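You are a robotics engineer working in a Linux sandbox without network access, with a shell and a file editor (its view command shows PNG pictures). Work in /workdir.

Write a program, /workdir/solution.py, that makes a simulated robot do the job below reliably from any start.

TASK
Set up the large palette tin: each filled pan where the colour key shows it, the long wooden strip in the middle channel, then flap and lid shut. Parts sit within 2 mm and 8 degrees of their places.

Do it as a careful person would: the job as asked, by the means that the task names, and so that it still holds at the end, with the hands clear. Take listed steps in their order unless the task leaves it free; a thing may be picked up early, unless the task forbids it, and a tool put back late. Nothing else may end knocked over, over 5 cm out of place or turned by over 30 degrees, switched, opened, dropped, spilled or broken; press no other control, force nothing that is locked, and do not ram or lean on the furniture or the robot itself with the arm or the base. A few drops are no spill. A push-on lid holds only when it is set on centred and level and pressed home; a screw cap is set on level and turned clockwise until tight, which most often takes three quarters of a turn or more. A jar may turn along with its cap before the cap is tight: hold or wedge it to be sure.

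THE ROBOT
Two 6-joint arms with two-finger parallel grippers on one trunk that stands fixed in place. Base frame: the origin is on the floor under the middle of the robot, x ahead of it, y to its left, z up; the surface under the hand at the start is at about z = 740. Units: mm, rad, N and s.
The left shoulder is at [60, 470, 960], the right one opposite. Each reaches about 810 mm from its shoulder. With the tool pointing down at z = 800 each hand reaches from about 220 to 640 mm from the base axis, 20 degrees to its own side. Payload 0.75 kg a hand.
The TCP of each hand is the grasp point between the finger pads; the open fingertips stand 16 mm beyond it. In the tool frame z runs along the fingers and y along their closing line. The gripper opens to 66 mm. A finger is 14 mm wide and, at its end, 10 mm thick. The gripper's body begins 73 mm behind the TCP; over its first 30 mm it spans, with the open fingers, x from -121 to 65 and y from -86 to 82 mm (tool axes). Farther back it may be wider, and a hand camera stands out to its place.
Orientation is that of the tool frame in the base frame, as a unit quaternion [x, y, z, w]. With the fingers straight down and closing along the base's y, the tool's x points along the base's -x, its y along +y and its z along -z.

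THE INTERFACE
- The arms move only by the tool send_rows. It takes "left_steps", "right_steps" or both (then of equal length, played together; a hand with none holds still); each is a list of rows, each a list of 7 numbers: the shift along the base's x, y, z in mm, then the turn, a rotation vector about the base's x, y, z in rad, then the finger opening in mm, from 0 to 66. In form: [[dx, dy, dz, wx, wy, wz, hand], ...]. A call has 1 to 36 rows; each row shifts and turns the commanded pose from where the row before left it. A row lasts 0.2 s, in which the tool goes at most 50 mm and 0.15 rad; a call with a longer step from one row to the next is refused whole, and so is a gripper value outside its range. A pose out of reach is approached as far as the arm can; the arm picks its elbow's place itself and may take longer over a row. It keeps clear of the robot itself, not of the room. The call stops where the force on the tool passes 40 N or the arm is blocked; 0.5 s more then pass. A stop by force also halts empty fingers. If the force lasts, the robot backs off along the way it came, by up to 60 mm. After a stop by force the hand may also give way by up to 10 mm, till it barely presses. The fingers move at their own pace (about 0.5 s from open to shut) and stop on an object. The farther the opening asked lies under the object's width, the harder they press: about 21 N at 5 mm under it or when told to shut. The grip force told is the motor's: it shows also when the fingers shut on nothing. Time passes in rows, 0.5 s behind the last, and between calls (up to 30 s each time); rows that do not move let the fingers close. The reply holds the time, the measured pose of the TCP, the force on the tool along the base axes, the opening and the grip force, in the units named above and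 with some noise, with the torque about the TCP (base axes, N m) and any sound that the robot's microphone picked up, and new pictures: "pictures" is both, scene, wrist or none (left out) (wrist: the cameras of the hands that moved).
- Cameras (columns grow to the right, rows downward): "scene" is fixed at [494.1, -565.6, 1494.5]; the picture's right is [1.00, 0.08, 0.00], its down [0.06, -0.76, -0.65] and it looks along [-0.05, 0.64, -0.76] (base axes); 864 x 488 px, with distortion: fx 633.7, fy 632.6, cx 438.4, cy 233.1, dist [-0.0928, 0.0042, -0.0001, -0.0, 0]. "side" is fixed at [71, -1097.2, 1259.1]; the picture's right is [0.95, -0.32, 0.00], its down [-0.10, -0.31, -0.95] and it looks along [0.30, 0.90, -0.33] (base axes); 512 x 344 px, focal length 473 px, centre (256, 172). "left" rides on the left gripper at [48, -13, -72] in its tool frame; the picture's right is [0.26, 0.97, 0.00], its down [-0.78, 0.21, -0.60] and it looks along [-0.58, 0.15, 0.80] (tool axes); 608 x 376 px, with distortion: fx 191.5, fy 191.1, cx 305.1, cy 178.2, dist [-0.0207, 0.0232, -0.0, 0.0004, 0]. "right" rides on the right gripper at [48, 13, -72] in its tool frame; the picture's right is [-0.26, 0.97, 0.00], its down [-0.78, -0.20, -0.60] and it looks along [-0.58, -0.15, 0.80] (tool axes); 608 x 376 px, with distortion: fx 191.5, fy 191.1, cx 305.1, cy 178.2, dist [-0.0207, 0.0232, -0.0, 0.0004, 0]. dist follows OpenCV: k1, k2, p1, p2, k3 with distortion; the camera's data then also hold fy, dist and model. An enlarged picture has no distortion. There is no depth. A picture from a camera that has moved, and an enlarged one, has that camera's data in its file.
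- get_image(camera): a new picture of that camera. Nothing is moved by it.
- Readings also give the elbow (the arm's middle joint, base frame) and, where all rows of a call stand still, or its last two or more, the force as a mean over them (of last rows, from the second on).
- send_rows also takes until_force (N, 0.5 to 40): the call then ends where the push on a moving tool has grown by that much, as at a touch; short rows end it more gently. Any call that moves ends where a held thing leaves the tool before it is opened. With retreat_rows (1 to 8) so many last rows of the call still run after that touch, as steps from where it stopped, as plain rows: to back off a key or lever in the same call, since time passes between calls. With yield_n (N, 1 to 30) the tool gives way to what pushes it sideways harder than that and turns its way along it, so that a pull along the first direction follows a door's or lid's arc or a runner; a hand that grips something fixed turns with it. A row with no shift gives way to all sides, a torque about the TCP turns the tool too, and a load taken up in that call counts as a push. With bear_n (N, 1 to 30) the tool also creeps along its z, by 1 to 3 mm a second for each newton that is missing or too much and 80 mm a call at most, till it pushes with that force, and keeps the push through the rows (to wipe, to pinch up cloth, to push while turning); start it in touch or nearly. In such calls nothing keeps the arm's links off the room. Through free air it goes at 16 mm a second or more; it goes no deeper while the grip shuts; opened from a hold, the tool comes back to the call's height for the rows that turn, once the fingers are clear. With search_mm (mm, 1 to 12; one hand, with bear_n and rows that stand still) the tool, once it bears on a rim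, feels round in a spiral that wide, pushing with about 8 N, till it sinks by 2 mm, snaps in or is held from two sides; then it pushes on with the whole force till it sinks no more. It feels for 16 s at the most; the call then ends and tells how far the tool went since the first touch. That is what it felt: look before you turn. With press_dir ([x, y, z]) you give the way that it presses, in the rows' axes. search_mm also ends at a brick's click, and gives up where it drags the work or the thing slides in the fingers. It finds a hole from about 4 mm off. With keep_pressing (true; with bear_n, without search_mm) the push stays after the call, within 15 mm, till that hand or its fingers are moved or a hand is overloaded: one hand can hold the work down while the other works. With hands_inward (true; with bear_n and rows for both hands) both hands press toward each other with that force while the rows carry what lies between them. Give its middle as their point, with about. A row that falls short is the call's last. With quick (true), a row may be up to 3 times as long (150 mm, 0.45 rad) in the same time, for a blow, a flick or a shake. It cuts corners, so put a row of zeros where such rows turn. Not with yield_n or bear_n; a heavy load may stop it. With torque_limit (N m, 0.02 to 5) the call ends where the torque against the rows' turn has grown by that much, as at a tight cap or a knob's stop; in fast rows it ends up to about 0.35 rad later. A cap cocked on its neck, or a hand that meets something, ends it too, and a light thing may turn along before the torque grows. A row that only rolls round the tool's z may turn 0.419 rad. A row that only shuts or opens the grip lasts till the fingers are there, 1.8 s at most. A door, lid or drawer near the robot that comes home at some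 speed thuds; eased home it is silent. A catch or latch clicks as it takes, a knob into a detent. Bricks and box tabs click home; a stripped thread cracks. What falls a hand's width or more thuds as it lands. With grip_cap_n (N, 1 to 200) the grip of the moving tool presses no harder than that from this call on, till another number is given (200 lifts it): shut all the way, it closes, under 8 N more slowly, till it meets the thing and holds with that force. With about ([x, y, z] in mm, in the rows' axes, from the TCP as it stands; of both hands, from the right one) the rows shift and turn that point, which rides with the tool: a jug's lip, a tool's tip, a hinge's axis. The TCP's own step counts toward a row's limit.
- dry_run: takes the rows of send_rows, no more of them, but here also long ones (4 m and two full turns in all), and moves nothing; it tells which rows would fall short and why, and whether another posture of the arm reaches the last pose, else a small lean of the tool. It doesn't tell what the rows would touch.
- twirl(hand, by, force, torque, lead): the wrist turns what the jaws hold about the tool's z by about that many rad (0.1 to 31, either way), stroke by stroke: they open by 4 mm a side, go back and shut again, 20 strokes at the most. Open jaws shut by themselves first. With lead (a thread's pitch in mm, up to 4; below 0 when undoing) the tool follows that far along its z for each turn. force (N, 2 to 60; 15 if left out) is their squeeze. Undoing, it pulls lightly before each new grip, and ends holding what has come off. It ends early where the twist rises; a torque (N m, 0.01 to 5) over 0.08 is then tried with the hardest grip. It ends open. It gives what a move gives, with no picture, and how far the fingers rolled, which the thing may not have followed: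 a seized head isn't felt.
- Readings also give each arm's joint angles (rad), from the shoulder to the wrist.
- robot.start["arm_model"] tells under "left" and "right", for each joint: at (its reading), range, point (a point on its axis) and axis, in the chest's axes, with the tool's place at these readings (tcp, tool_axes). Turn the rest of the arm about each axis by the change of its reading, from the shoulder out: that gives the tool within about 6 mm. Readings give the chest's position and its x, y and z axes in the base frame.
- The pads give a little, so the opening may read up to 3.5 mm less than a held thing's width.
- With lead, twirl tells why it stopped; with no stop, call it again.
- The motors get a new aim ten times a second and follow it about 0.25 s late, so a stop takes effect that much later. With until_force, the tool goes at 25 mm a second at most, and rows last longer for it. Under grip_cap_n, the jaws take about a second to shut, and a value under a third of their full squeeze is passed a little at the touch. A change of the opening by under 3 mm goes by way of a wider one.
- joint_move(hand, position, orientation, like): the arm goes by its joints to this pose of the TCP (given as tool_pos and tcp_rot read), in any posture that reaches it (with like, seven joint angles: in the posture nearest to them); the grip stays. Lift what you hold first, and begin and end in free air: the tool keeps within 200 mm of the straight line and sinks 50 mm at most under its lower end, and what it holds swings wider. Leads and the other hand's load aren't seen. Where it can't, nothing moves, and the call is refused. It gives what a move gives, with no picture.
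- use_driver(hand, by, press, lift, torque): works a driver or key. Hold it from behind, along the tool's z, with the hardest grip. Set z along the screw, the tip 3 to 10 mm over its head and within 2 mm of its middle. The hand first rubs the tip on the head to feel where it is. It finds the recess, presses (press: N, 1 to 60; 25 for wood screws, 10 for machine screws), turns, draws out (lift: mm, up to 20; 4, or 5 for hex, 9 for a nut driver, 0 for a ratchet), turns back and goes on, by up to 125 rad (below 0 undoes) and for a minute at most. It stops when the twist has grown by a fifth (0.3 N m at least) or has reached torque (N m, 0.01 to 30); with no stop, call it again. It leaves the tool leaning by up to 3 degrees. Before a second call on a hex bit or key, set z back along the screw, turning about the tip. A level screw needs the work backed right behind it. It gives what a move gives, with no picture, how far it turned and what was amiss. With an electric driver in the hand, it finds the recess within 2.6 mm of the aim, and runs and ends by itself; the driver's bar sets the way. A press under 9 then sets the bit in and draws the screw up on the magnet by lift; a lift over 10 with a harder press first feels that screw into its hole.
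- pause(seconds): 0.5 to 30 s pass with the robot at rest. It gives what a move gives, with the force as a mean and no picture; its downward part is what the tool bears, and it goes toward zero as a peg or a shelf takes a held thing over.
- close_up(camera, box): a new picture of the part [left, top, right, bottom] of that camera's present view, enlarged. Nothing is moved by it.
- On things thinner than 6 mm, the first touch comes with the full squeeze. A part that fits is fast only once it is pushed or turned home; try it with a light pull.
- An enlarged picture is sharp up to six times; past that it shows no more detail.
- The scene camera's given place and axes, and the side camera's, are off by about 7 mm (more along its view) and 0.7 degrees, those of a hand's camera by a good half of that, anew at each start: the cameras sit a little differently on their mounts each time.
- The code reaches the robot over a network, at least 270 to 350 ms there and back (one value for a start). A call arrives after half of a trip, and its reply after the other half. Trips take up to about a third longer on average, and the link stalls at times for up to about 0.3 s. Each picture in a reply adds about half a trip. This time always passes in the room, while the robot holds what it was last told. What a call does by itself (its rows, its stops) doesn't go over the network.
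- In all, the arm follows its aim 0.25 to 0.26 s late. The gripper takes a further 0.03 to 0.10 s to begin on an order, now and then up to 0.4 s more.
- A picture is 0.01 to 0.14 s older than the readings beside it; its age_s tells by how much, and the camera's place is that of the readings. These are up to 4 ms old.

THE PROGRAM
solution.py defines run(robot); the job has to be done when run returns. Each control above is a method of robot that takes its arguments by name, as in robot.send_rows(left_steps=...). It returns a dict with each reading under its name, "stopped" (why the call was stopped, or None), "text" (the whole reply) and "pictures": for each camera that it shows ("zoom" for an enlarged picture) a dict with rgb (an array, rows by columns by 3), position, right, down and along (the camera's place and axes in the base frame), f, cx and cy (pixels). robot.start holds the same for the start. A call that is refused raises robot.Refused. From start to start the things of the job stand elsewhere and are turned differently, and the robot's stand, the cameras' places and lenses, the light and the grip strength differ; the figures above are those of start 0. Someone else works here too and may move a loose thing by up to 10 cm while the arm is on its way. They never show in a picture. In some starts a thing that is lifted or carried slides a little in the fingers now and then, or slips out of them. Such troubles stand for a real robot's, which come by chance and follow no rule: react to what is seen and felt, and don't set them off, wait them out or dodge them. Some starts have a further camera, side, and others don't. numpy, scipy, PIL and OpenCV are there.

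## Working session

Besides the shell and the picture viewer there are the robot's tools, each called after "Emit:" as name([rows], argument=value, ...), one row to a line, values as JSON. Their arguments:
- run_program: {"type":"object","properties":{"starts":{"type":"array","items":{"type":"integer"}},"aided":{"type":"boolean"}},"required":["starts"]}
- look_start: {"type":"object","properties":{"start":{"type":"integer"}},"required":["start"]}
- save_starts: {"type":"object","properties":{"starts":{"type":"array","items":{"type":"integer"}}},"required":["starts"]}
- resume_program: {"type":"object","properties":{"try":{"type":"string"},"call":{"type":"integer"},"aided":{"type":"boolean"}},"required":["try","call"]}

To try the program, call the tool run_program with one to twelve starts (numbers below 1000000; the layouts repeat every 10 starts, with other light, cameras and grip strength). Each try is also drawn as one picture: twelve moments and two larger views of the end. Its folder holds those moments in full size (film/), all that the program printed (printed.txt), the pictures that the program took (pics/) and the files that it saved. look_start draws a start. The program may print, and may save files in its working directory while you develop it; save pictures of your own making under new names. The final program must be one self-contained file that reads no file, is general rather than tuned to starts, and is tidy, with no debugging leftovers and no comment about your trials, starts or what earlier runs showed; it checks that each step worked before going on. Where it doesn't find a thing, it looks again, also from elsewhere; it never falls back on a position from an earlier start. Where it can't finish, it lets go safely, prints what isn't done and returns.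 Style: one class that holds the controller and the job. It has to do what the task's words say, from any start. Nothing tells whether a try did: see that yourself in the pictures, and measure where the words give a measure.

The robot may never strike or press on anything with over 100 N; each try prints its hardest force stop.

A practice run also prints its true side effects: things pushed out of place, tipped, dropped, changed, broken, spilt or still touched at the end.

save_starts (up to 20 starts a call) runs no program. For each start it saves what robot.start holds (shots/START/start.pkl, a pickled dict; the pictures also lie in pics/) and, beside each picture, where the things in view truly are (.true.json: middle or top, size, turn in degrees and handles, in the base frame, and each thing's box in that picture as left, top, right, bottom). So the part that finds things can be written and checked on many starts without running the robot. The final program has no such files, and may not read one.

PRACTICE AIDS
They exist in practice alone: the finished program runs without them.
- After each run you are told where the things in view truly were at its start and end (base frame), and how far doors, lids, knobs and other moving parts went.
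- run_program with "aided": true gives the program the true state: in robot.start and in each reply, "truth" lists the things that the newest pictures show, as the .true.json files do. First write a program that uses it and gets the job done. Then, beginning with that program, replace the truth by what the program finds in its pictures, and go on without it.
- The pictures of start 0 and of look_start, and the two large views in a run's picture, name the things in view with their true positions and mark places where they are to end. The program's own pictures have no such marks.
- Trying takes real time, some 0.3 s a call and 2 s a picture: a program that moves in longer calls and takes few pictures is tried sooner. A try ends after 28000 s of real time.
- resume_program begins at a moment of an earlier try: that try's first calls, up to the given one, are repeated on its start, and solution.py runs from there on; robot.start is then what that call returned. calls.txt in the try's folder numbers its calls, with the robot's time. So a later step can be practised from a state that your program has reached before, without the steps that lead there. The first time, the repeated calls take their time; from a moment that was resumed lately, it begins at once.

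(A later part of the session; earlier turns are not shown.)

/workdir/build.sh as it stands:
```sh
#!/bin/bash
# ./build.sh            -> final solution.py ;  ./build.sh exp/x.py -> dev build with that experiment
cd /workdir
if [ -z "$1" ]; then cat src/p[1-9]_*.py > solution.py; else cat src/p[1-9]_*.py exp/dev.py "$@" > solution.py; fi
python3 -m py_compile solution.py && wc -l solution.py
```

```bash
cd /workdir && ls runs/040_start220 runs/040_start220/film | head -60 && python3 t65.py 040 && cat t65.py
```

```text
runs/040_start220:
calls.txt
dev.txt
film
film.png
log.pkl
pics
printed.txt
solution.py

runs/040_start220/film:
00_0s.png
01_41s.png
02_97s.png
03_151s.png
04_220s.png
05_355s.png
06_496s.png
07_767s.png
08_907s.png
09_1069s.png
10_1327s.png
11_1491s.png
from off import *
ims=[]
for d in sorted(glob.glob('runs/'+sys.argv[1]+'*')):
    job,L=openrun(d)
    C=[l for l in L if len(l['seated'])==15 and l['angle']['flap']==0 and abs(np.ptp(l['points'][:,0])-170)<1]
    l=C[0]; v=getview(job,l,0,True); t=job.tin()
    x,y=np.meshgrid(np.arange(90,-90,-.45),np.arange(160,-60,-.45))
    P=apply(t,np.dstack([y,x,0*x+11]))
    im=sample(v.rgb,project(v,P))[...,::-1].astype(np.uint8).copy(); cv2.putText(im,d[-3:],(5,20),0,.7,(0,255,255),2); ims.append(im)
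k=cv2.imread('start0/pics/000_side.png'); ims.append(cv2.resize(cv2.imread(d+'/film/'+sorted(os.listdir(d+'/film'))[0])[40:330,120:420],None,fx=1.33,fy=1.33)[:489,:400])
tile(ims,4)
```

View /workdir/my/m.png

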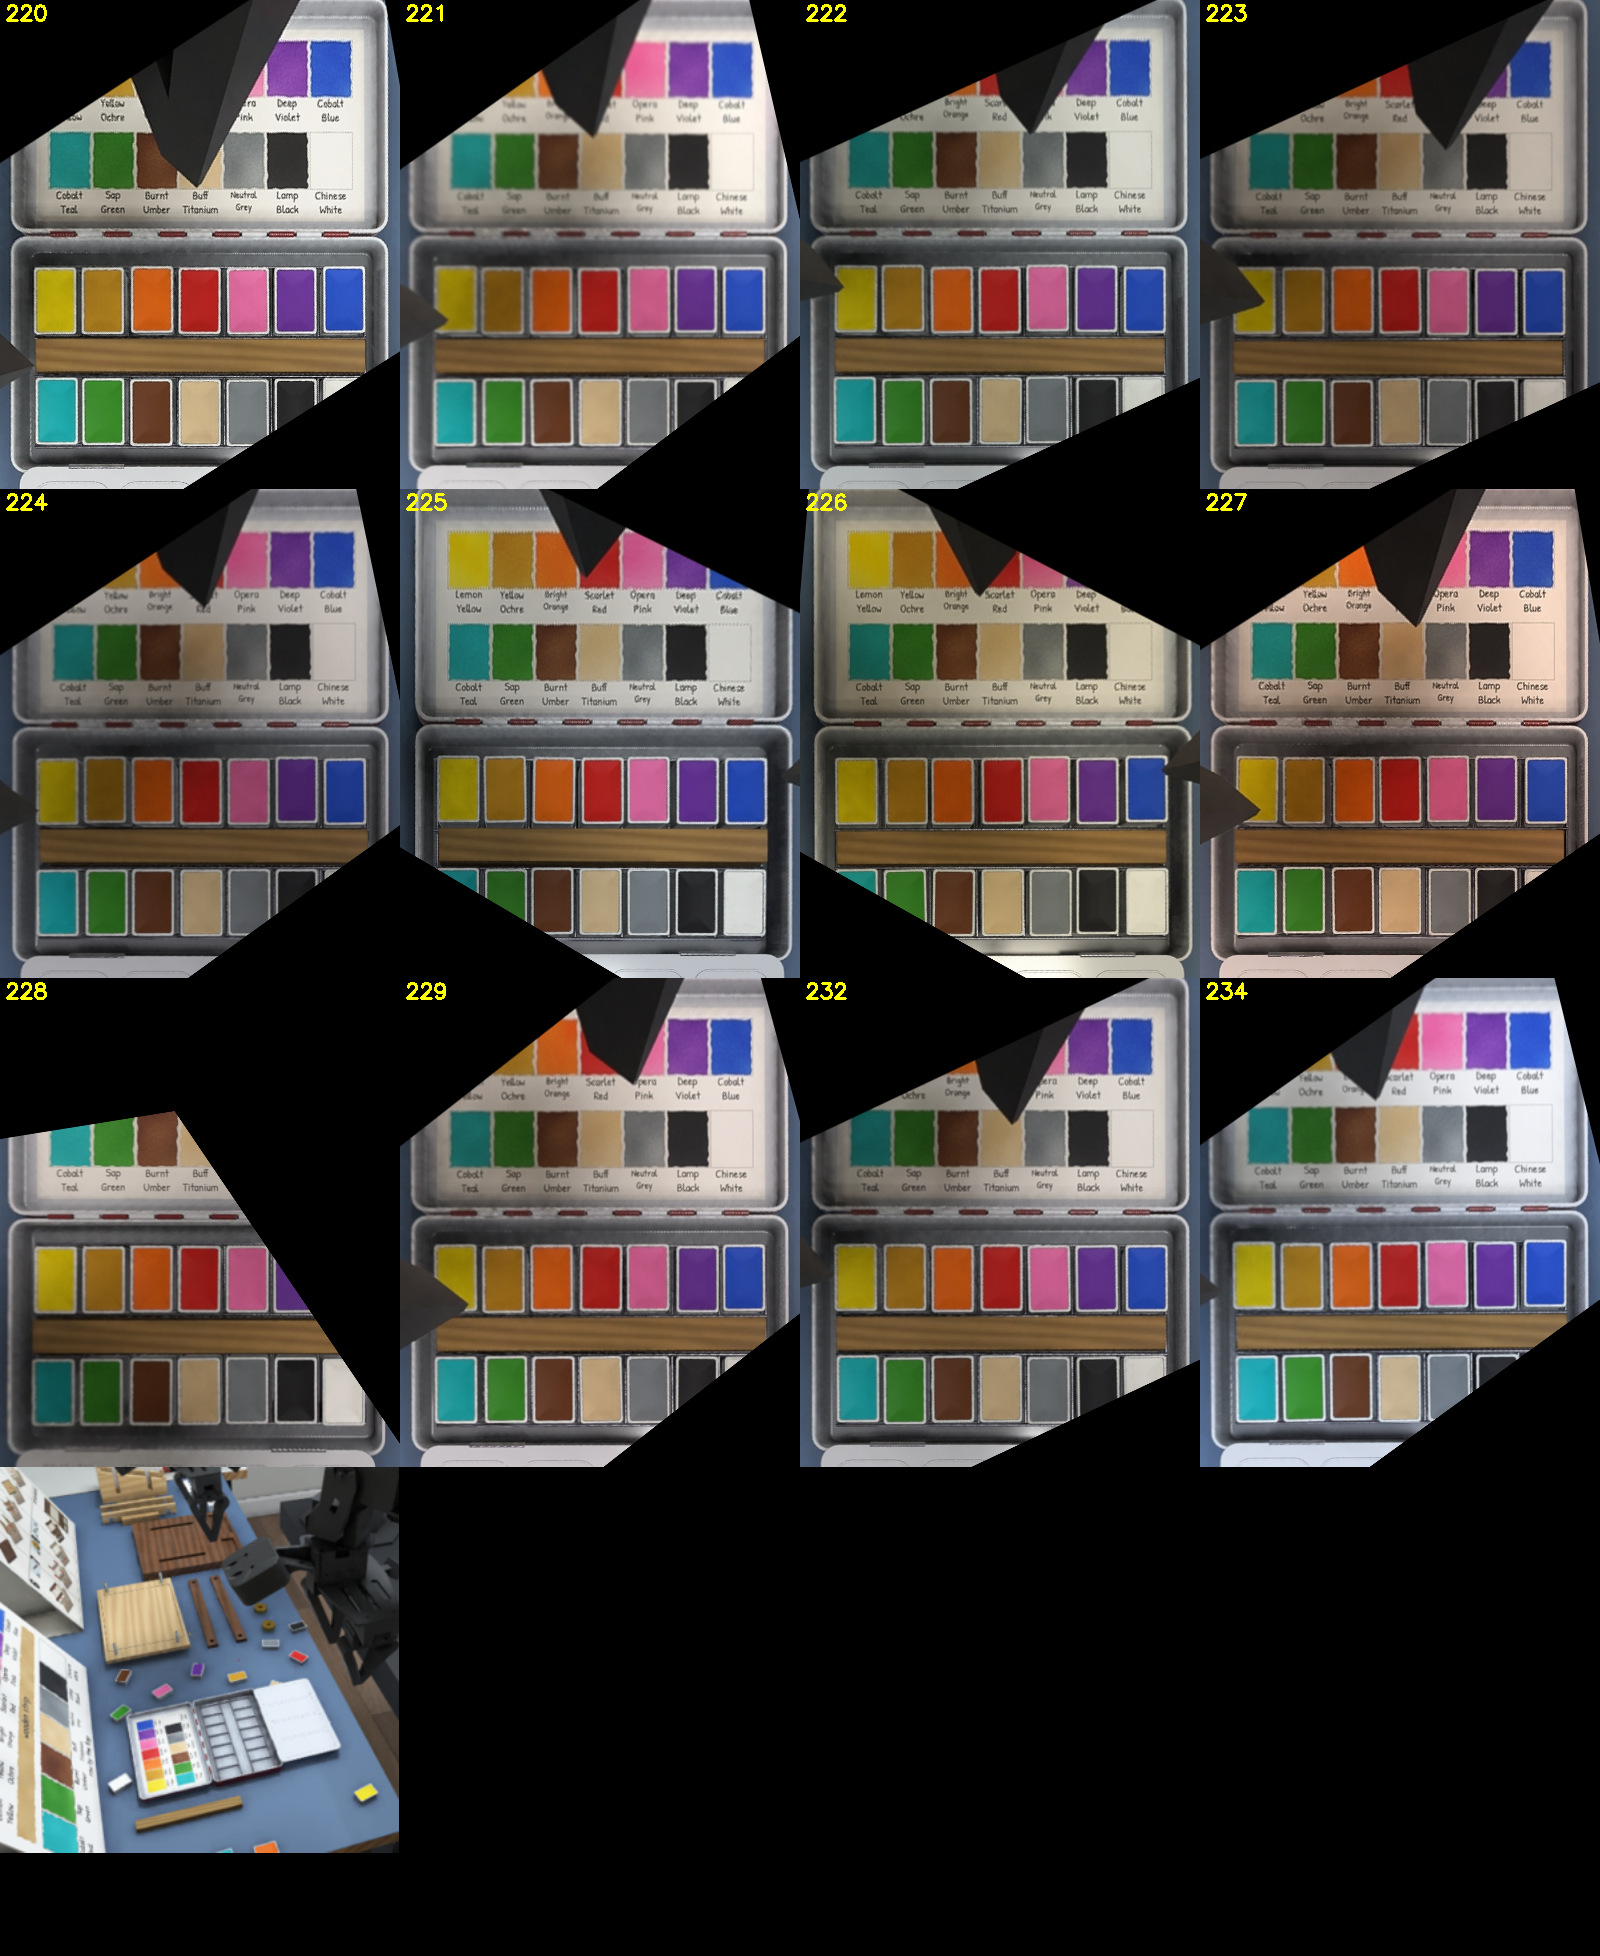

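View /workdir/runs/040_start220/film.png

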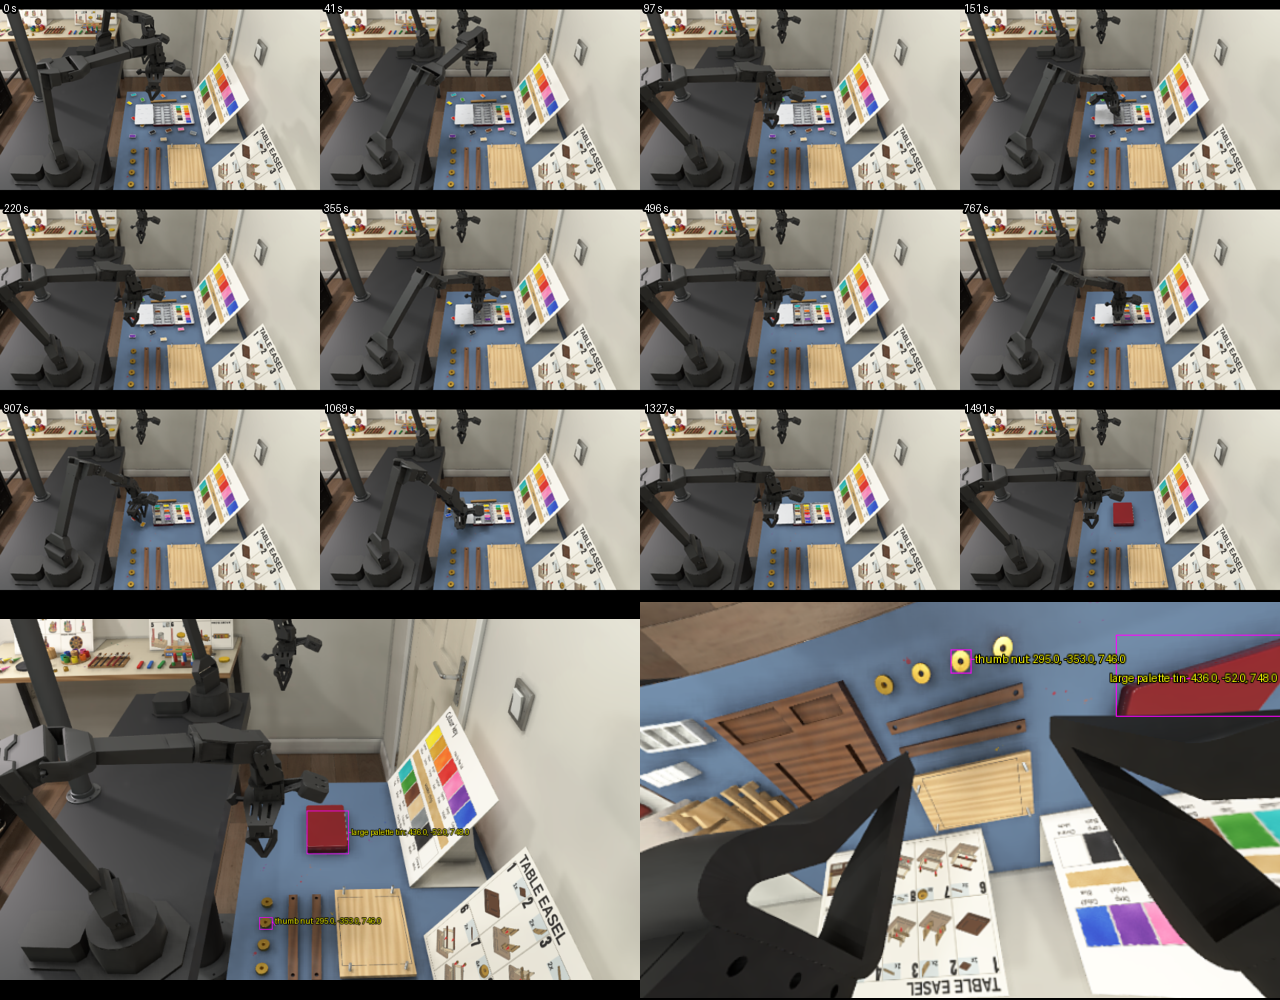

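```bash
cd /workdir && ls -t runs/040_start220/pics | head -12; tail -8 runs/040_start220/calls.txt | cut -c1-250; tail -5 runs/040_start220/printed.txt; ./build.sh && python3 lint.py; wc -l solution.py
```

```text
000_left.json
000_left.png
000_right.json
000_right.png
000_scene.json
000_scene.png
000_side.json
000_side.png
005_zoom.json
005_zoom.png
006_zoom.json
006_zoom.png
617 1478.6 s send_rows
618 1480.0 s send_rows
619 1482.6 s send_rows
620 1484.1 s send_rows
621 1488.0 s send_rows
622 1489.2 s send_rows
623 1490.5 s send_rows
624 1490.9 s close_up
2291 solution.py
unused in edge_places {'rating'}
field warm 158
field lit 158
2291 solution.py
```

```bash
cd /workdir && ls runs/040_start220/pics/*.png | sort | tail -4; python3 - <<'E'
import cv2,glob,numpy as np
fs=sorted(glob.glob('runs/040_start220/pics/*.png'))[-2:]
ims=[cv2.resize(cv2.imread(f),(760,480)) for f in fs]
cv2.imwrite('my/m.png',np.hstack(ims))
E
grep -n "click" runs/040_start220/dev.txt | tail -3 | cut -c1-200
```

```text
runs/040_start220/pics/666_zoom.png
runs/040_start220/pics/668_zoom.png
runs/040_start220/pics/671_zoom.png
runs/040_start220/pics/684_zoom.png
122:  ~ call 613 ['heard: click']
```

View /workdir/my/m.png

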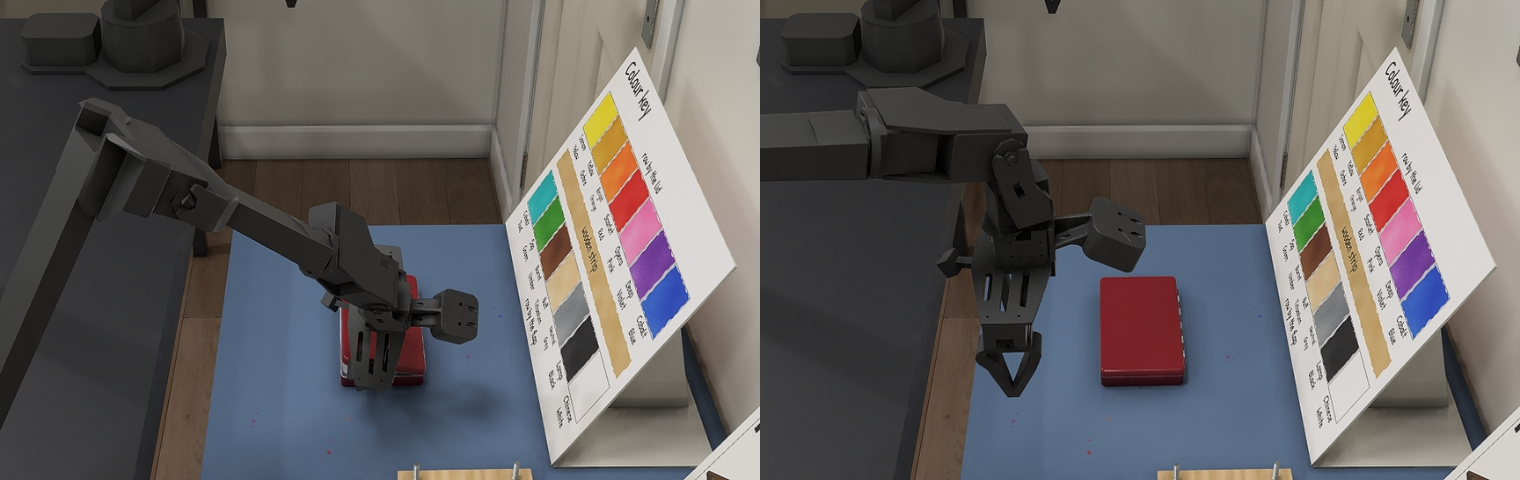

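Emit:
run_program(starts=[150,151,152,153,154,155,156,157,158,159,160,161])

```text
start 150: the program ran to its end; ended at 1446 s after 595 calls; force stops 0; side effects: none; picture: runs/041_start150/film.png
truly, at the start (base frame, mm): large palette tin middle [434.0, -51.0, 748.0], turned -89.0 degrees; filled pan middle [250.0, 48.0, 745.0], turned 48.0 degrees; filled pan middle [331.0, -127.0, 745.0], turned 157.0 degrees; filled pan middle [441.0, 114.0, 745.0], turned -149.0 degrees; filled pan middle [284.0, -80.0, 745.0], turned 42.0 degrees; filled pan middle [522.0, -162.0, 745.0], turned -85.0 degrees; filled pan middle [285.0, -205.0, 745.0], turned 85.0 degrees; filled pan middle [305.0, -4.0, 745.0], turned -85.0 degrees; filled pan middle [269.0, 125.0, 745.0], turned -70.0 degrees; filled pan middle [323.0, 78.0, 745.0], turned -160.0 degrees; filled pan middle [460.0, -169.0, 745.0], turned -65.0 degrees; filled pan middle [433.0, -227.0, 745.0], turned 94.0 degrees; filled pan middle [580.0, -189.0, 745.0], turned 66.0 degrees; filled pan middle [380.0, -179.0, 745.0], turned -61.0 degrees; filled pan middle [563.0, 106.0, 745.0], turned 106.0 degrees; long wooden strip middle [444.0, 67.0, 745.0], turned 3.0 degrees
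truly, at the end (base frame, mm): large palette tin middle [439.0, -56.0, 748.0], turned -92.0 degrees; filled pan middle [466.0, 8.0, 748.0], turned -91.0 degrees; filled pan middle [464.0, -35.0, 748.0], turned -92.0 degrees; filled pan middle [464.0, -56.0, 748.0], turned 88.0 degrees; filled pan middle [463.0, -78.0, 748.0], turned -92.0 degrees; filled pan middle [462.0, -100.0, 748.0], turned 88.0 degrees; filled pan middle [462.0, -121.0, 748.0], turned 88.0 degrees; filled pan middle [415.0, 10.0, 748.0], turned 88.0 degrees; filled pan middle [415.0, -12.0, 748.0], turned 89.0 degrees; filled pan middle [414.0, -33.0, 748.0], turned 88.0 degrees; filled pan middle [413.0, -55.0, 748.0], turned 88.0 degrees; filled pan middle [413.0, -77.0, 748.0], turned 88.0 degrees; filled pan middle [412.0, -98.0, 748.0], turned -92.0 degrees; filled pan middle [412.0, -120.0, 748.0], turned -92.0 degrees; long wooden strip middle [438.0, -55.0, 748.0], turned -92.0 degrees; thumb nut middle [295.0, -353.0, 746.0], turned -90.0 degrees
The tin is filled and shut.

start 151: the program ran to its end; ended at 1365 s after 550 calls; force stops 0; side effects: none; picture: runs/041_start151/film.png
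truly, at the start (base frame, mm): large palette tin middle [441.0, -44.0, 748.0], turned -92.0 degrees; filled pan middle [294.0, 110.0, 745.0], turned 21.0 degrees; filled pan middle [405.0, -226.0, 745.0], turned -54.0 degrees; filled pan middle [351.0, 126.0, 745.0], turned 15.0 degrees; filled pan middle [245.0, -230.0, 745.0], turned 121.0 degrees; filled pan middle [552.0, -144.0, 745.0], turned -86.0 degrees; filled pan middle [511.0, -222.0, 745.0], turned -52.0 degrees; filled pan middle [268.0, -1.0, 745.0], turned -105.0 degrees; filled pan middle [320.0, 36.0, 745.0], turned -84.0 degrees; filled pan middle [305.0, -96.0, 745.0], turned 161.0 degrees; filled pan middle [390.0, -165.0, 745.0], turned -177.0 degrees; filled pan middle [520.0, 145.0, 745.0], turned 134.0 degrees; filled pan middle [338.0, -154.0, 745.0], turned 113.0 degrees; filled pan middle [452.0, 112.0, 745.0], turned 77.0 degrees; long wooden strip middle [490.0, 68.0, 745.0], turned -3.0 degrees; large tin flap middle [344.0, -41.0, 757.0], turned to 180.0 degrees (shut 0.0, open 180.0)
truly, at the end (base frame, mm): large palette tin middle [442.0, -45.0, 748.0], turned -92.0 degrees; filled pan middle [469.0, 19.0, 748.0], turned 88.0 degrees; filled pan middle [468.0, -3.0, 748.0], turned 88.0 degrees; filled pan middle [467.0, -24.0, 748.0], turned 88.0 degrees; filled pan middle [466.0, -46.0, 748.0], turned -92.0 degrees; filled pan middle [465.0, -68.0, 748.0], turned -92.0 degrees; filled pan middle [465.0, -89.0, 748.0], turned 88.0 degrees; filled pan middle [419.0, 21.0, 748.0], turned 88.0 degrees; filled pan middle [418.0, -1.0, 748.0], turned -92.0 degrees; filled pan middle [417.0, -23.0, 748.0], turned 88.0 degrees; filled pan middle [416.0, -44.0, 748.0], turned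 -92.0 degrees; filled pan middle [416.0, -66.0, 748.0], turned 87.0 degrees; filled pan middle [414.0, -87.0, 748.0], turned 88.0 degrees; filled pan middle [414.0, -109.0, 748.0], turned 88.0 degrees; long wooden strip middle [442.0, -45.0, 748.0], turned -92.0 degrees; thumb nut middle [295.0, -353.0, 746.0], turned -90.0 degrees
truly, parts that move: large tin flap turns from 0 (shut) to 180 (open) degrees: 180 at the start, -0 to 180 on the way, -0 at the end; large tin lid turns from 0 (shut) to 180 (open) degrees: 180 at the start, -0 to 180 on the way, -0 at the end
The tin is filled and shut.

start 152: the program ran to its end; ended at 1089 s after 479 calls; force stops 0; side effects: none; picture: runs/041_start152/film.png
truly, at the start (base frame, mm): large palette tin middle [424.0, -168.0, 748.0], turned -89.0 degrees; filled pan middle [344.0, -22.0, 745.0], turned 112.0 degrees; filled pan middle [370.0, -296.0, 745.0], turned -70.0 degrees; filled pan middle [277.0, 28.0, 745.0], turned 69.0 degrees; filled pan middle [303.0, -272.0, 745.0], turned -88.0 degrees; filled pan middle [459.0, -327.0, 745.0], turned -68.0 degrees; filled pan middle [570.0, -327.0, 745.0], turned 132.0 degrees; filled pan middle [247.0, -24.0, 745.0], turned -73.0 degrees; filled pan middle [391.0, 34.0, 745.0], turned 9.0 degrees; filled pan middle [591.0, -279.0, 745.0], turned 180.0 degrees; filled pan middle [310.0, -323.0, 745.0], turned -91.0 degrees; filled pan middle [259.0, -226.0, 745.0], turned 137.0 degrees; filled pan middle [475.0, 42.0, 745.0], turned -135.0 degrees; filled pan middle [540.0, -274.0, 745.0], turned 102.0 degrees; filled pan middle [586.0, 7.0, 745.0], turned 8.0 degrees; long wooden strip middle [495.0, -44.0, 745.0], turned 5.0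 degrees
truly, at the end (base frame, mm): large palette tin middle [425.0, -164.0, 748.0], turned -90.0 degrees; filled pan middle [449.0, -99.0, 748.0], turned 91.0 degrees; filled pan middle [449.0, -121.0, 748.0], turned -90.0 degrees; filled pan middle [450.0, -142.0, 748.0], turned 91.0 degrees; filled pan middle [450.0, -163.0, 748.0], turned -89.0 degrees; filled pan middle [450.0, -185.0, 748.0], turned -89.0 degrees; filled pan middle [451.0, -207.0, 748.0], turned 90.0 degrees; filled pan middle [450.0, -228.0, 748.0], turned 90.0 degrees; filled pan middle [399.0, -100.0, 748.0], turned 90.0 degrees; filled pan middle [399.0, -121.0, 748.0], turned 90.0 degrees; filled pan middle [400.0, -142.0, 748.0], turned -90.0 degrees; filled pan middle [400.0, -164.0, 748.0], turned 90.0 degrees; filled pan middle [400.0, -186.0, 748.0], turned -90.0 degrees; filled pan middle [400.0, -207.0, 748.0], turned 90.0 degrees; filled pan middle [400.0, -229.0, 748.0], turned -90.0 degrees; long wooden strip middle [425.0, -163.0, 748.0], turned -89.0 degrees
The tin is filled and shut.

start 153: the program ran to its end; ended at 1402 s after 596 calls; force stops 0; side effects: none; picture: runs/041_start153/film.png
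truly, at the start (base frame, mm): large palette tin middle [450.0, -108.0, 748.0], turned -89.0 degrees; filled pan middle [351.0, 53.0, 745.0], turned 96.0 degrees; filled pan middle [476.0, 58.0, 745.0], turned 82.0 degrees; filled pan middle [331.0, -7.0, 745.0], turned -47.0 degrees; filled pan middle [460.0, -285.0, 745.0], turned -161.0 degrees; filled pan middle [561.0, -204.0, 745.0], turned -75.0 degrees; filled pan middle [423.0, -232.0, 745.0], turned 166.0 degrees; filled pan middle [605.0, 63.0, 745.0], turned -35.0 degrees; filled pan middle [304.0, 97.0, 745.0], turned -169.0 degrees; filled pan middle [418.0, 68.0, 745.0], turned 142.0 degrees; filled pan middle [512.0, -284.0, 745.0], turned 140.0 degrees; filled pan middle [351.0, -193.0, 745.0], turned -81.0 degrees; filled pan middle [626.0, -284.0, 745.0], turned 171.0 degrees; filled pan middle [565.0, -261.0, 745.0], turned 163.0 degrees; filled pan middle [542.0, 73.0, 745.0], turned -148.0 degrees; long wooden strip middle [555.0, 6.0, 745.0], turned -1.0 degrees
truly, at the end (base frame, mm): large palette tin middle [450.0, -108.0, 748.0], turned -92.0 degrees; filled pan middle [478.0, -45.0, 748.0], turned 88.0 degrees; filled pan middle [477.0, -66.0, 748.0], turned 88.0 degrees; filled pan middle [476.0, -88.0, 748.0], turned -92.0 degrees; filled pan middle [476.0, -110.0, 748.0], turned 88.0 degrees; filled pan middle [475.0, -131.0, 748.0], turned 88.0 degrees; filled pan middle [474.0, -153.0, 748.0], turned 88.0 degrees; filled pan middle [473.0, -174.0, 748.0], turned 87.0 degrees; filled pan middle [428.0, -43.0, 748.0], turned 88.0 degrees; filled pan middle [427.0, -64.0, 748.0], turned 88.0 degrees; filled pan middle [426.0, -86.0, 748.0], turned 88.0 degrees; filled pan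 middle [425.0, -107.0, 748.0], turned -92.0 degrees; filled pan middle [425.0, -128.0, 748.0], turned -92.0 degrees; filled pan middle [424.0, -150.0, 748.0], turned 87.0 degrees; filled pan middle [422.0, -172.0, 748.0], turned 88.0 degrees; long wooden strip middle [450.0, -109.0, 748.0], turned -92.0 degrees
The tin is filled and shut.

start 154: the program ran to its end; ended at 1564 s after 638 calls; force stops 0; side effects: none; picture: runs/041_start154/film.png
truly, at the start (base frame, mm): large palette tin middle [420.0, -55.0, 748.0], turned -90.0 degrees; filled pan middle [270.0, 103.0, 745.0], turned 103.0 degrees; filled pan middle [386.0, -179.0, 745.0], turned -88.0 degrees; filled pan middle [430.0, 148.0, 745.0], turned 91.0 degrees; filled pan middle [269.0, -197.0, 745.0], turned -144.0 degrees; filled pan middle [514.0, -182.0, 745.0], turned -64.0 degrees; filled pan middle [448.0, -216.0, 745.0], turned 159.0 degrees; filled pan middle [287.0, -37.0, 745.0], turned -121.0 degrees; filled pan middle [488.0, 142.0, 745.0], turned 94.0 degrees; filled pan middle [587.0, -153.0, 745.0], turned -53.0 degrees; filled pan middle [573.0, -238.0, 745.0], turned -27.0 degrees; filled pan middle [333.0, -135.0, 745.0], turned 144.0 degrees; filled pan middle [306.0, -246.0, 745.0], turned 72.0 degrees; filled pan middle [243.0, -279.0, 745.0], turned 98.0 degrees; filled pan middle [602.0, -15.0, 745.0], turned -67.0 degrees; long wooden strip middle [516.0, 63.0, 745.0], turned 0.0 degrees
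truly, at the end (base frame, mm): large palette tin middle [429.0, -54.0, 748.0], turned -91.0 degrees; filled pan middle [454.0, 11.0, 748.0], turned -91.0 degrees; filled pan middle [454.0, -11.0, 748.0], turned 89.0 degrees; filled pan middle [454.0, -32.0, 748.0], turned -91.0 degrees; filled pan middle [454.0, -54.0, 748.0], turned 90.0 degrees; filled pan middle [454.0, -75.0, 748.0], turned -90.0 degrees; filled pan middle [454.0, -97.0, 748.0], turned 89.0 degrees; filled pan middle [453.0, -118.0, 748.0], turned 89.0 degrees; filled pan middle [404.0, 11.0, 748.0], turned 90.0 degrees; filled pan middle [404.0, -10.0, 748.0], turned -91.0 degrees; filled pan middle [403.0, -32.0, 748.0], turned -91.0 degrees; filled pan middle [403.0, -53.0, 748.0], turned 89.0 degrees; filled pan middle [403.0, -75.0, 748.0], turned -91.0 degrees; filled pan middle [403.0, -96.0, 748.0], turned 89.0 degrees; filled pan middle [403.0, -118.0, 748.0], turned -91.0 degrees; long wooden strip middle [428.0, -53.0, 748.0], turned -91.0 degrees
The tin is filled and shut.

start 155: the program ran to its end; ended at 1431 s after 589 calls; force stops 0; side effects: none; picture: runs/041_start155/film.png
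truly, at the start (base frame, mm): large palette tin middle [439.0, -4.0, 748.0], turned -95.0 degrees; filled pan middle [268.0, 122.0, 745.0], turned -175.0 degrees; filled pan middle [318.0, -127.0, 745.0], turned 146.0 degrees; filled pan middle [577.0, 174.0, 745.0], turned 156.0 degrees; filled pan middle [291.0, -12.0, 745.0], turned -171.0 degrees; filled pan middle [500.0, -137.0, 745.0], turned -106.0 degrees; filled pan middle [393.0, -182.0, 745.0], turned -23.0 degrees; filled pan middle [413.0, 176.0, 745.0], turned -67.0 degrees; filled pan middle [332.0, 196.0, 745.0], turned -144.0 degrees; filled pan middle [327.0, 113.0, 745.0], turned 64.0 degrees; filled pan middle [498.0, -186.0, 745.0], turned 23.0 degrees; filled pan middle [425.0, -128.0, 745.0], turned -108.0 degrees; filled pan middle [449.0, -187.0, 745.0], turned 44.0 degrees; filled pan middle [585.0, -154.0, 745.0], turned -88.0 degrees; filled pan middle [464.0, 177.0, 745.0], turned -29.0 degrees; long wooden strip middle [491.0, 119.0, 745.0], turned -4.0 degrees
truly, at the end (base frame, mm): large palette tin middle [440.0, -1.0, 748.0], turned -95.0 degrees; filled pan middle [470.0, 61.0, 748.0], turned -95.0 degrees; filled pan middle [468.0, 39.0, 748.0], turned 85.0 degrees; filled pan middle [466.0, 17.0, 748.0], turned -95.0 degrees; filled pan middle [464.0, -4.0, 748.0], turned -95.0 degrees; filled pan middle [463.0, -26.0, 748.0], turned -95.0 degrees; filled pan middle [461.0, -47.0, 748.0], turned 85.0 degrees; filled pan middle [458.0, -68.0, 748.0], turned 85.0 degrees; filled pan middle [421.0, 65.0, 748.0], turned -95.0 degrees; filled pan middle [418.0, 44.0, 748.0], turned 85.0 degrees; filled pan middle [416.0, 22.0, 748.0], turned 85.0 degrees; filled pan middle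 [415.0, 0.0, 748.0], turned -95.0 degrees; filled pan middle [413.0, -21.0, 748.0], turned 85.0 degrees; filled pan middle [410.0, -42.0, 748.0], turned -95.0 degrees; filled pan middle [409.0, -64.0, 748.0], turned -95.0 degrees; long wooden strip middle [439.0, -2.0, 748.0], turned -95.0 degrees
The tin is filled and shut.

start 156: the program ran to its end; ended at 1310 s after 559 calls; force stops 0; side effects: none; picture: runs/041_start156/film.png
truly, at the start (base frame, mm): large palette tin middle [442.0, 56.0, 748.0], turned -95.0 degrees; filled pan middle [277.0, 28.0, 745.0], turned -87.0 degrees; filled pan middle [278.0, -75.0, 745.0], turned -13.0 degrees; filled pan middle [566.0, 208.0, 745.0], turned -47.0 degrees; filled pan middle [322.0, 142.0, 745.0], turned -12.0 degrees; filled pan middle [339.0, -20.0, 745.0], turned -119.0 degrees; filled pan middle [385.0, -75.0, 745.0], turned 21.0 degrees; filled pan middle [451.0, 228.0, 745.0], turned -34.0 degrees; filled pan middle [312.0, 220.0, 745.0], turned -101.0 degrees; filled pan middle [386.0, 229.0, 745.0], turned 47.0 degrees; filled pan middle [451.0, -101.0, 745.0], turned 121.0 degrees; filled pan middle [330.0, -125.0, 745.0], turned -117.0 degrees; filled pan middle [508.0, -105.0, 745.0], turned -161.0 degrees; filled pan middle [389.0, -143.0, 745.0], turned -63.0 degrees; filled pan middle [559.0, -71.0, 745.0], turned 62.0 degrees; long wooden strip middle [451.0, 171.0, 745.0], turned 2.0 degrees
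truly, at the end (base frame, mm): large palette tin middle [443.0, 61.0, 748.0], turned -93.0 degrees; filled pan middle [471.0, 123.0, 748.0], turned -93.0 degrees; filled pan middle [470.0, 102.0, 748.0], turned 87.0 degrees; filled pan middle [469.0, 80.0, 748.0], turned -93.0 degrees; filled pan middle [468.0, 59.0, 748.0], turned -93.0 degrees; filled pan middle [466.0, 37.0, 748.0], turned 87.0 degrees; filled pan middle [465.0, 16.0, 748.0], turned 87.0 degrees; filled pan middle [464.0, -6.0, 748.0], turned 87.0 degrees; filled pan middle [422.0, 126.0, 748.0], turned -93.0 degrees; filled pan middle [420.0, 105.0, 748.0], turned 87.0 degrees; filled pan middle [419.0, 83.0, 748.0], turned 87.0 degrees; filled pan middle [418.0, 62.0, 748.0], turned -94.0 degrees; filled pan middle [416.0, 40.0, 748.0], turned -93.0 degrees; filled pan middle [415.0, 19.0, 748.0], turned 87.0 degrees; filled pan middle [414.0, -3.0, 748.0], turned 87.0 degrees; long wooden strip middle [443.0, 60.0, 748.0], turned -93.0 degrees
The tin is filled and shut.

start 157: the program ran to its end; ended at 1358 s after 561 calls; force stops 0; side effects: none; picture: runs/041_start157/film.png
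truly, at the start (base frame, mm): large palette tin middle [420.0, -5.0, 748.0], turned -90.0 degrees; filled pan middle [263.0, 197.0, 745.0], turned -87.0 degrees; filled pan middle [573.0, -119.0, 745.0], turned 104.0 degrees; filled pan middle [332.0, 52.0, 745.0], turned -166.0 degrees; filled pan middle [292.0, -96.0, 745.0], turned -1.0 degrees; filled pan middle [405.0, -134.0, 745.0], turned -91.0 degrees; filled pan middle [386.0, 145.0, 745.0], turned 122.0 degrees; filled pan middle [261.0, 38.0, 745.0], turned 101.0 degrees; filled pan middle [313.0, 102.0, 745.0], turned 21.0 degrees; filled pan middle [554.0, 179.0, 745.0], turned 135.0 degrees; filled pan middle [494.0, -173.0, 745.0], turned -51.0 degrees; filled pan middle [288.0, -184.0, 745.0], turned -6.0 degrees; filled pan middle [514.0, -120.0, 745.0], turned -102.0 degrees; filled pan middle [339.0, -163.0, 745.0], turned 159.0 degrees; filled pan middle [281.0, 155.0, 745.0], turned 83.0 degrees; long wooden strip middle [493.0, 128.0, 745.0], turned 7.0 degrees
truly, at the end (base frame, mm): large palette tin middle [415.0, 2.0, 748.0], turned -92.0 degrees; filled pan middle [442.0, 66.0, 748.0], turned 89.0 degrees; filled pan middle [441.0, 45.0, 748.0], turned 88.0 degrees; filled pan middle [440.0, 23.0, 748.0], turned -92.0 degrees; filled pan middle [440.0, 2.0, 748.0], turned -92.0 degrees; filled pan middle [439.0, -20.0, 748.0], turned 88.0 degrees; filled pan middle [438.0, -42.0, 748.0], turned -92.0 degrees; filled pan middle [438.0, -63.0, 748.0], turned -92.0 degrees; filled pan middle [392.0, 68.0, 748.0], turned 88.0 degrees; filled pan middle [390.0, 46.0, 748.0], turned 88.0 degrees; filled pan middle [390.0, 24.0, 748.0], turned -92.0 degrees; filled pan middle [390.0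, 3.0, 748.0], turned 88.0 degrees; filled pan middle [389.0, -19.0, 748.0], turned -92.0 degrees; filled pan middle [388.0, -40.0, 748.0], turned 88.0 degrees; filled pan middle [388.0, -62.0, 748.0], turned 88.0 degrees; long wooden strip middle [414.0, 2.0, 748.0], turned -92.0 degrees
The tin is filled and shut.

start 158: the program ran to its end; ended at 1851 s after 738 calls; force stops 0; side effects: none; picture: runs/041_start158/film.png
truly, at the start (base frame, mm): large palette tin middle [427.0, -39.0, 748.0], turned -177.0 degrees; filled pan middle [374.0, 121.0, 745.0], turned 163.0 degrees; filled pan middle [296.0, -251.0, 745.0], turned 2.0 degrees; filled pan middle [583.0, 13.0, 745.0], turned 82.0 degrees; filled pan middle [256.0, -191.0, 745.0], turned -131.0 degrees; filled pan middle [446.0, -208.0, 745.0], turned -77.0 degrees; filled pan middle [599.0, -68.0, 745.0], turned -96.0 degrees; filled pan middle [359.0, 60.0, 745.0], turned 49.0 degrees; filled pan middle [289.0, -38.0, 745.0], turned 91.0 degrees; filled pan middle [535.0, -154.0, 745.0], turned -124.0 degrees; filled pan middle [586.0, -169.0, 745.0], turned -66.0 degrees; filled pan middle [365.0, -228.0, 745.0], turned 36.0 degrees; filled pan middle [309.0, -134.0, 745.0], turned -123.0 degrees; filled pan middle [249.0, -129.0, 745.0], turned 170.0 degrees; filled pan middle [322.0, 125.0, 745.0], turned 58.0 degrees; long wooden strip middle [500.0, 89.0, 745.0], turned -23.0 degrees
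truly, at the end (base frame, mm): large palette tin middle [453.0, -32.0, 748.0], turned 177.0 degrees; filled pan middle [516.0, -60.0, 748.0], turned -3.0 degrees; filled pan middle [495.0, -59.0, 748.0], turned 177.0 degrees; filled pan middle [473.0, -58.0, 748.0], turned 177.0 degrees; filled pan middle [452.0, -57.0, 748.0], turned 177.0 degrees; filled pan middle [430.0, -56.0, 748.0], turned -3.0 degrees; filled pan middle [409.0, -54.0, 748.0], turned 177.0 degrees; filled pan middle [387.0, -53.0, 748.0], turned 177.0 degrees; filled pan middle [519.0, -10.0, 748.0], turned -3.0 degrees; filled pan middle [498.0, -9.0, 748.0], turned -3.0 degrees; filled pan middle [476.0, -7.0, 748.0], turned -3.0 degrees; filled pan middle [454.0, -7.0, 748.0], turned 177.0 degrees; filled pan middle [433.0, -6.0, 748.0], turned -3.0 degrees; filled pan middle [411.0, -4.0, 748.0], turned -3.0 degrees; filled pan middle [390.0, -3.0, 748.0], turned -3.0 degrees; long wooden strip middle [453.0, -31.0, 748.0], turned -3.0 degrees
The tin is filled and shut.

start 159: the program ran to its end; ended at 1406 s after 583 calls; force stops 0; side effects: none; picture: runs/041_start159/film.png
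truly, at the start (base frame, mm): large palette tin middle [412.0, -53.0, 748.0], turned -91.0 degrees; filled pan middle [271.0, 55.0, 745.0], turned -98.0 degrees; filled pan middle [596.0, -188.0, 745.0], turned 167.0 degrees; filled pan middle [477.0, 142.0, 745.0], turned -92.0 degrees; filled pan middle [353.0, -200.0, 745.0], turned -68.0 degrees; filled pan middle [587.0, -19.0, 745.0], turned -1.0 degrees; filled pan middle [347.0, 157.0, 745.0], turned 88.0 degrees; filled pan middle [253.0, -8.0, 745.0], turned 35.0 degrees; filled pan middle [411.0, -198.0, 745.0], turned -86.0 degrees; filled pan middle [289.0, -169.0, 745.0], turned 158.0 degrees; filled pan middle [476.0, -183.0, 745.0], turned 20.0 degrees; filled pan middle [529.0, -178.0, 745.0], turned 89.0 degrees; filled pan middle [591.0, 120.0, 745.0], turned -59.0 degrees; long wooden strip middle [507.0, 70.0, 745.0], turned -3.0 degrees; large tin flap middle [315.0, -50.0, 757.0], turned to 180.0 degrees (shut 0.0, open 180.0); large tin lid middle [518.0, -55.0, 749.0], turned to 180.0 degrees (shut 0.0, open 180.0)
truly, at the end (base frame, mm): large palette tin middle [413.0, -48.0, 748.0], turned -92.0 degrees; filled pan middle [440.0, 16.0, 748.0], turned 88.0 degrees; filled pan middle [439.0, -6.0, 748.0], turned -91.0 degrees; filled pan middle [438.0, -28.0, 748.0], turned -92.0 degrees; filled pan middle [437.0, -71.0, 748.0], turned -92.0 degrees; filled pan middle [437.0, -92.0, 748.0], turned 89.0 degrees; filled pan middle [436.0, -114.0, 748.0], turned 88.0 degrees; filled pan middle [389.0, -5.0, 748.0], turned -92.0 degrees; filled pan middle [388.0, -26.0, 748.0], turned -91.0 degrees; filled pan middle [388.0, -48.0, 748.0], turned 88.0 degrees; filled pan middle [387.0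, -69.0, 748.0], turned -92.0 degrees; filled pan middle [386.0, -91.0, 748.0], turned 89.0 degrees; filled pan middle [386.0, -113.0, 748.0], turned -92.0 degrees; long wooden strip middle [413.0, -49.0, 748.0], turned -91.0 degrees; thumb nut middle [295.0, -353.0, 746.0], turned -90.0 degrees; thumb nut middle [295.0, -297.0, 746.0], turned -90.0 degrees
truly, parts that move: large tin flap turns from 0 (shut) to 180 (open) degrees: 180 at the start, -0 to 180 on the way, -0 at the end; large tin lid turns from 0 (shut) to 180 (open) degrees: 180 at the start, -0 to 180 on the way, -0 at the end
The tin is filled and shut.

start 160: the program ran to its end; ended at 1550 s after 638 calls; force stops 0; side effects: none; picture: runs/041_start160/film.png
truly, at the start (base frame, mm): large palette tin middle [434.0, -51.0, 748.0], turned -89.0 degrees; filled pan middle [250.0, 48.0, 745.0], turned 48.0 degrees; filled pan middle [331.0, -127.0, 745.0], turned 157.0 degrees; filled pan middle [441.0, 114.0, 745.0], turned -149.0 degrees; filled pan middle [284.0, -80.0, 745.0], turned 42.0 degrees; filled pan middle [522.0, -162.0, 745.0], turned -85.0 degrees; filled pan middle [285.0, -204.0, 745.0], turned 85.0 degrees; filled pan middle [269.0, 125.0, 745.0], turned -70.0 degrees; filled pan middle [323.0, 79.0, 745.0], turned -160.0 degrees; filled pan middle [460.0, -169.0, 745.0], turned -65.0 degrees; filled pan middle [433.0, -227.0, 745.0], turned 94.0 degrees; filled pan middle [580.0, -189.0, 745.0], turned 66.0 degrees; filled pan middle [380.0, -179.0, 745.0], turned -61.0 degrees; filled pan middle [563.0, 106.0, 745.0], turned 106.0 degrees; long wooden strip middle [444.0, 67.0, 745.0], turned 3.0 degrees; thumb nut middle [295.0,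 -297.0, 746.0], turned -90.0 degrees
truly, at the end (base frame, mm): large palette tin middle [437.0, -53.0, 748.0], turned -92.0 degrees; filled pan middle [465.0, 10.0, 748.0], turned -92.0 degrees; filled pan middle [464.0, -11.0, 748.0], turned -92.0 degrees; filled pan middle [463.0, -33.0, 748.0], turned -92.0 degrees; filled pan middle [463.0, -54.0, 748.0], turned -92.0 degrees; filled pan middle [461.0, -76.0, 748.0], turned -92.0 degrees; filled pan middle [461.0, -97.0, 748.0], turned 88.0 degrees; filled pan middle [415.0, 13.0, 748.0], turned 88.0 degrees; filled pan middle [414.0, -9.0, 748.0], turned 88.0 degrees; filled pan middle [413.0, -31.0, 748.0], turned 88.0 degrees; filled pan middle [412.0, -52.0, 748.0], turned 88.0 degrees; filled pan middle [411.0, -74.0, 748.0], turned -92.0 degrees; filled pan middle [410.0, -95.0, 748.0], turned -92.0 degrees; filled pan middle [410.0, -117.0, 748.0], turned -92.0 degrees; long wooden strip middle [438.0, -53.0, 748.0], turned -92.0 degrees; thumb nut middle [295.0, -353.0, 746.0], turned -90.0 degrees
truly, parts that move: large tin flap turns from 0 (shut) to 180 (open) degrees: 180 at the start, -0 to 180 on the way, -0 at the end; large tin lid turns from 0 (shut) to 180 (open) degrees: 180 at the start, -0 to 180 on the way, -0 at the end
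The tin is filled and shut.

start 161: the program ran to its end; ended at 1463 s after 596 calls; force stops 0; side effects: none; picture: runs/041_start161/film.png
truly, at the start (base frame, mm): large palette tin middle [441.0, -44.0, 748.0], turned -92.0 degrees; filled pan middle [294.0, 110.0, 745.0], turned 21.0 degrees; filled pan middle [405.0, -226.0, 745.0], turned -54.0 degrees; filled pan middle [351.0, 126.0, 745.0], turned 15.0 degrees; filled pan middle [245.0, -230.0, 745.0], turned 121.0 degrees; filled pan middle [552.0, -144.0, 745.0], turned -86.0 degrees; filled pan middle [511.0, -222.0, 745.0], turned -52.0 degrees; filled pan middle [268.0, -1.0, 745.0], turned -105.0 degrees; filled pan middle [320.0, 36.0, 745.0], turned -84.0 degrees; filled pan middle [305.0, -96.0, 745.0], turned 161.0 degrees; filled pan middle [390.0, -165.0, 745.0], turned -177.0 degrees; filled pan middle [520.0, 145.0, 745.0], turned 134.0 degrees; filled pan middle [338.0, -154.0, 745.0], turned 113.0 degrees; filled pan middle [452.0, 112.0, 745.0], turned 77.0 degrees; long wooden strip middle [490.0, 68.0, 745.0], turned -3.0 degrees; large tin flap middle [344.0, -41.0, 757.0], turned to 180.0 degrees (shut 0.0, open 180.0)
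truly, at the end (base frame, mm): large palette tin middle [440.0, -42.0, 748.0], turned -91.0 degrees; filled pan middle [466.0, 22.0, 748.0], turned 89.0 degrees; filled pan middle [466.0, 0.0, 748.0], turned 89.0 degrees; filled pan middle [465.0, -21.0, 748.0], turned 89.0 degrees; filled pan middle [465.0, -43.0, 748.0], turned -91.0 degrees; filled pan middle [464.0, -65.0, 748.0], turned -91.0 degrees; filled pan middle [464.0, -86.0, 748.0], turned 89.0 degrees; filled pan middle [416.0, 22.0, 748.0], turned 89.0 degrees; filled pan middle [416.0, 1.0, 748.0], turned -91.0 degrees; filled pan middle [415.0, -21.0, 748.0], turned -91.0 degrees; filled pan middle [414.0, -42.0, 748.0], turned -91.0 degrees; filled pan middle [414.0, -64.0, 748.0], turned 89.0 degrees; filled pan middle [414.0, -86.0, 748.0], turned 89.0 degrees; filled pan middle [414.0, -107.0, 748.0], turned 89.0 degrees; long wooden strip middle [440.0, -43.0, 748.0], turned -91.0 degrees; thumb nut middle [295.0, -353.0, 746.0], turned -90.0 degrees
truly, parts that move: large tin flap turns from 0 (shut) to 180 (open) degrees: 180 at the start, -0 to 180 on the way, -0 at the end; large tin lid turns from 0 (shut) to 180 (open) degrees: 180 at the start, -0 to 180 on the way, -0 at the end
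The tin is filled and shut.
```

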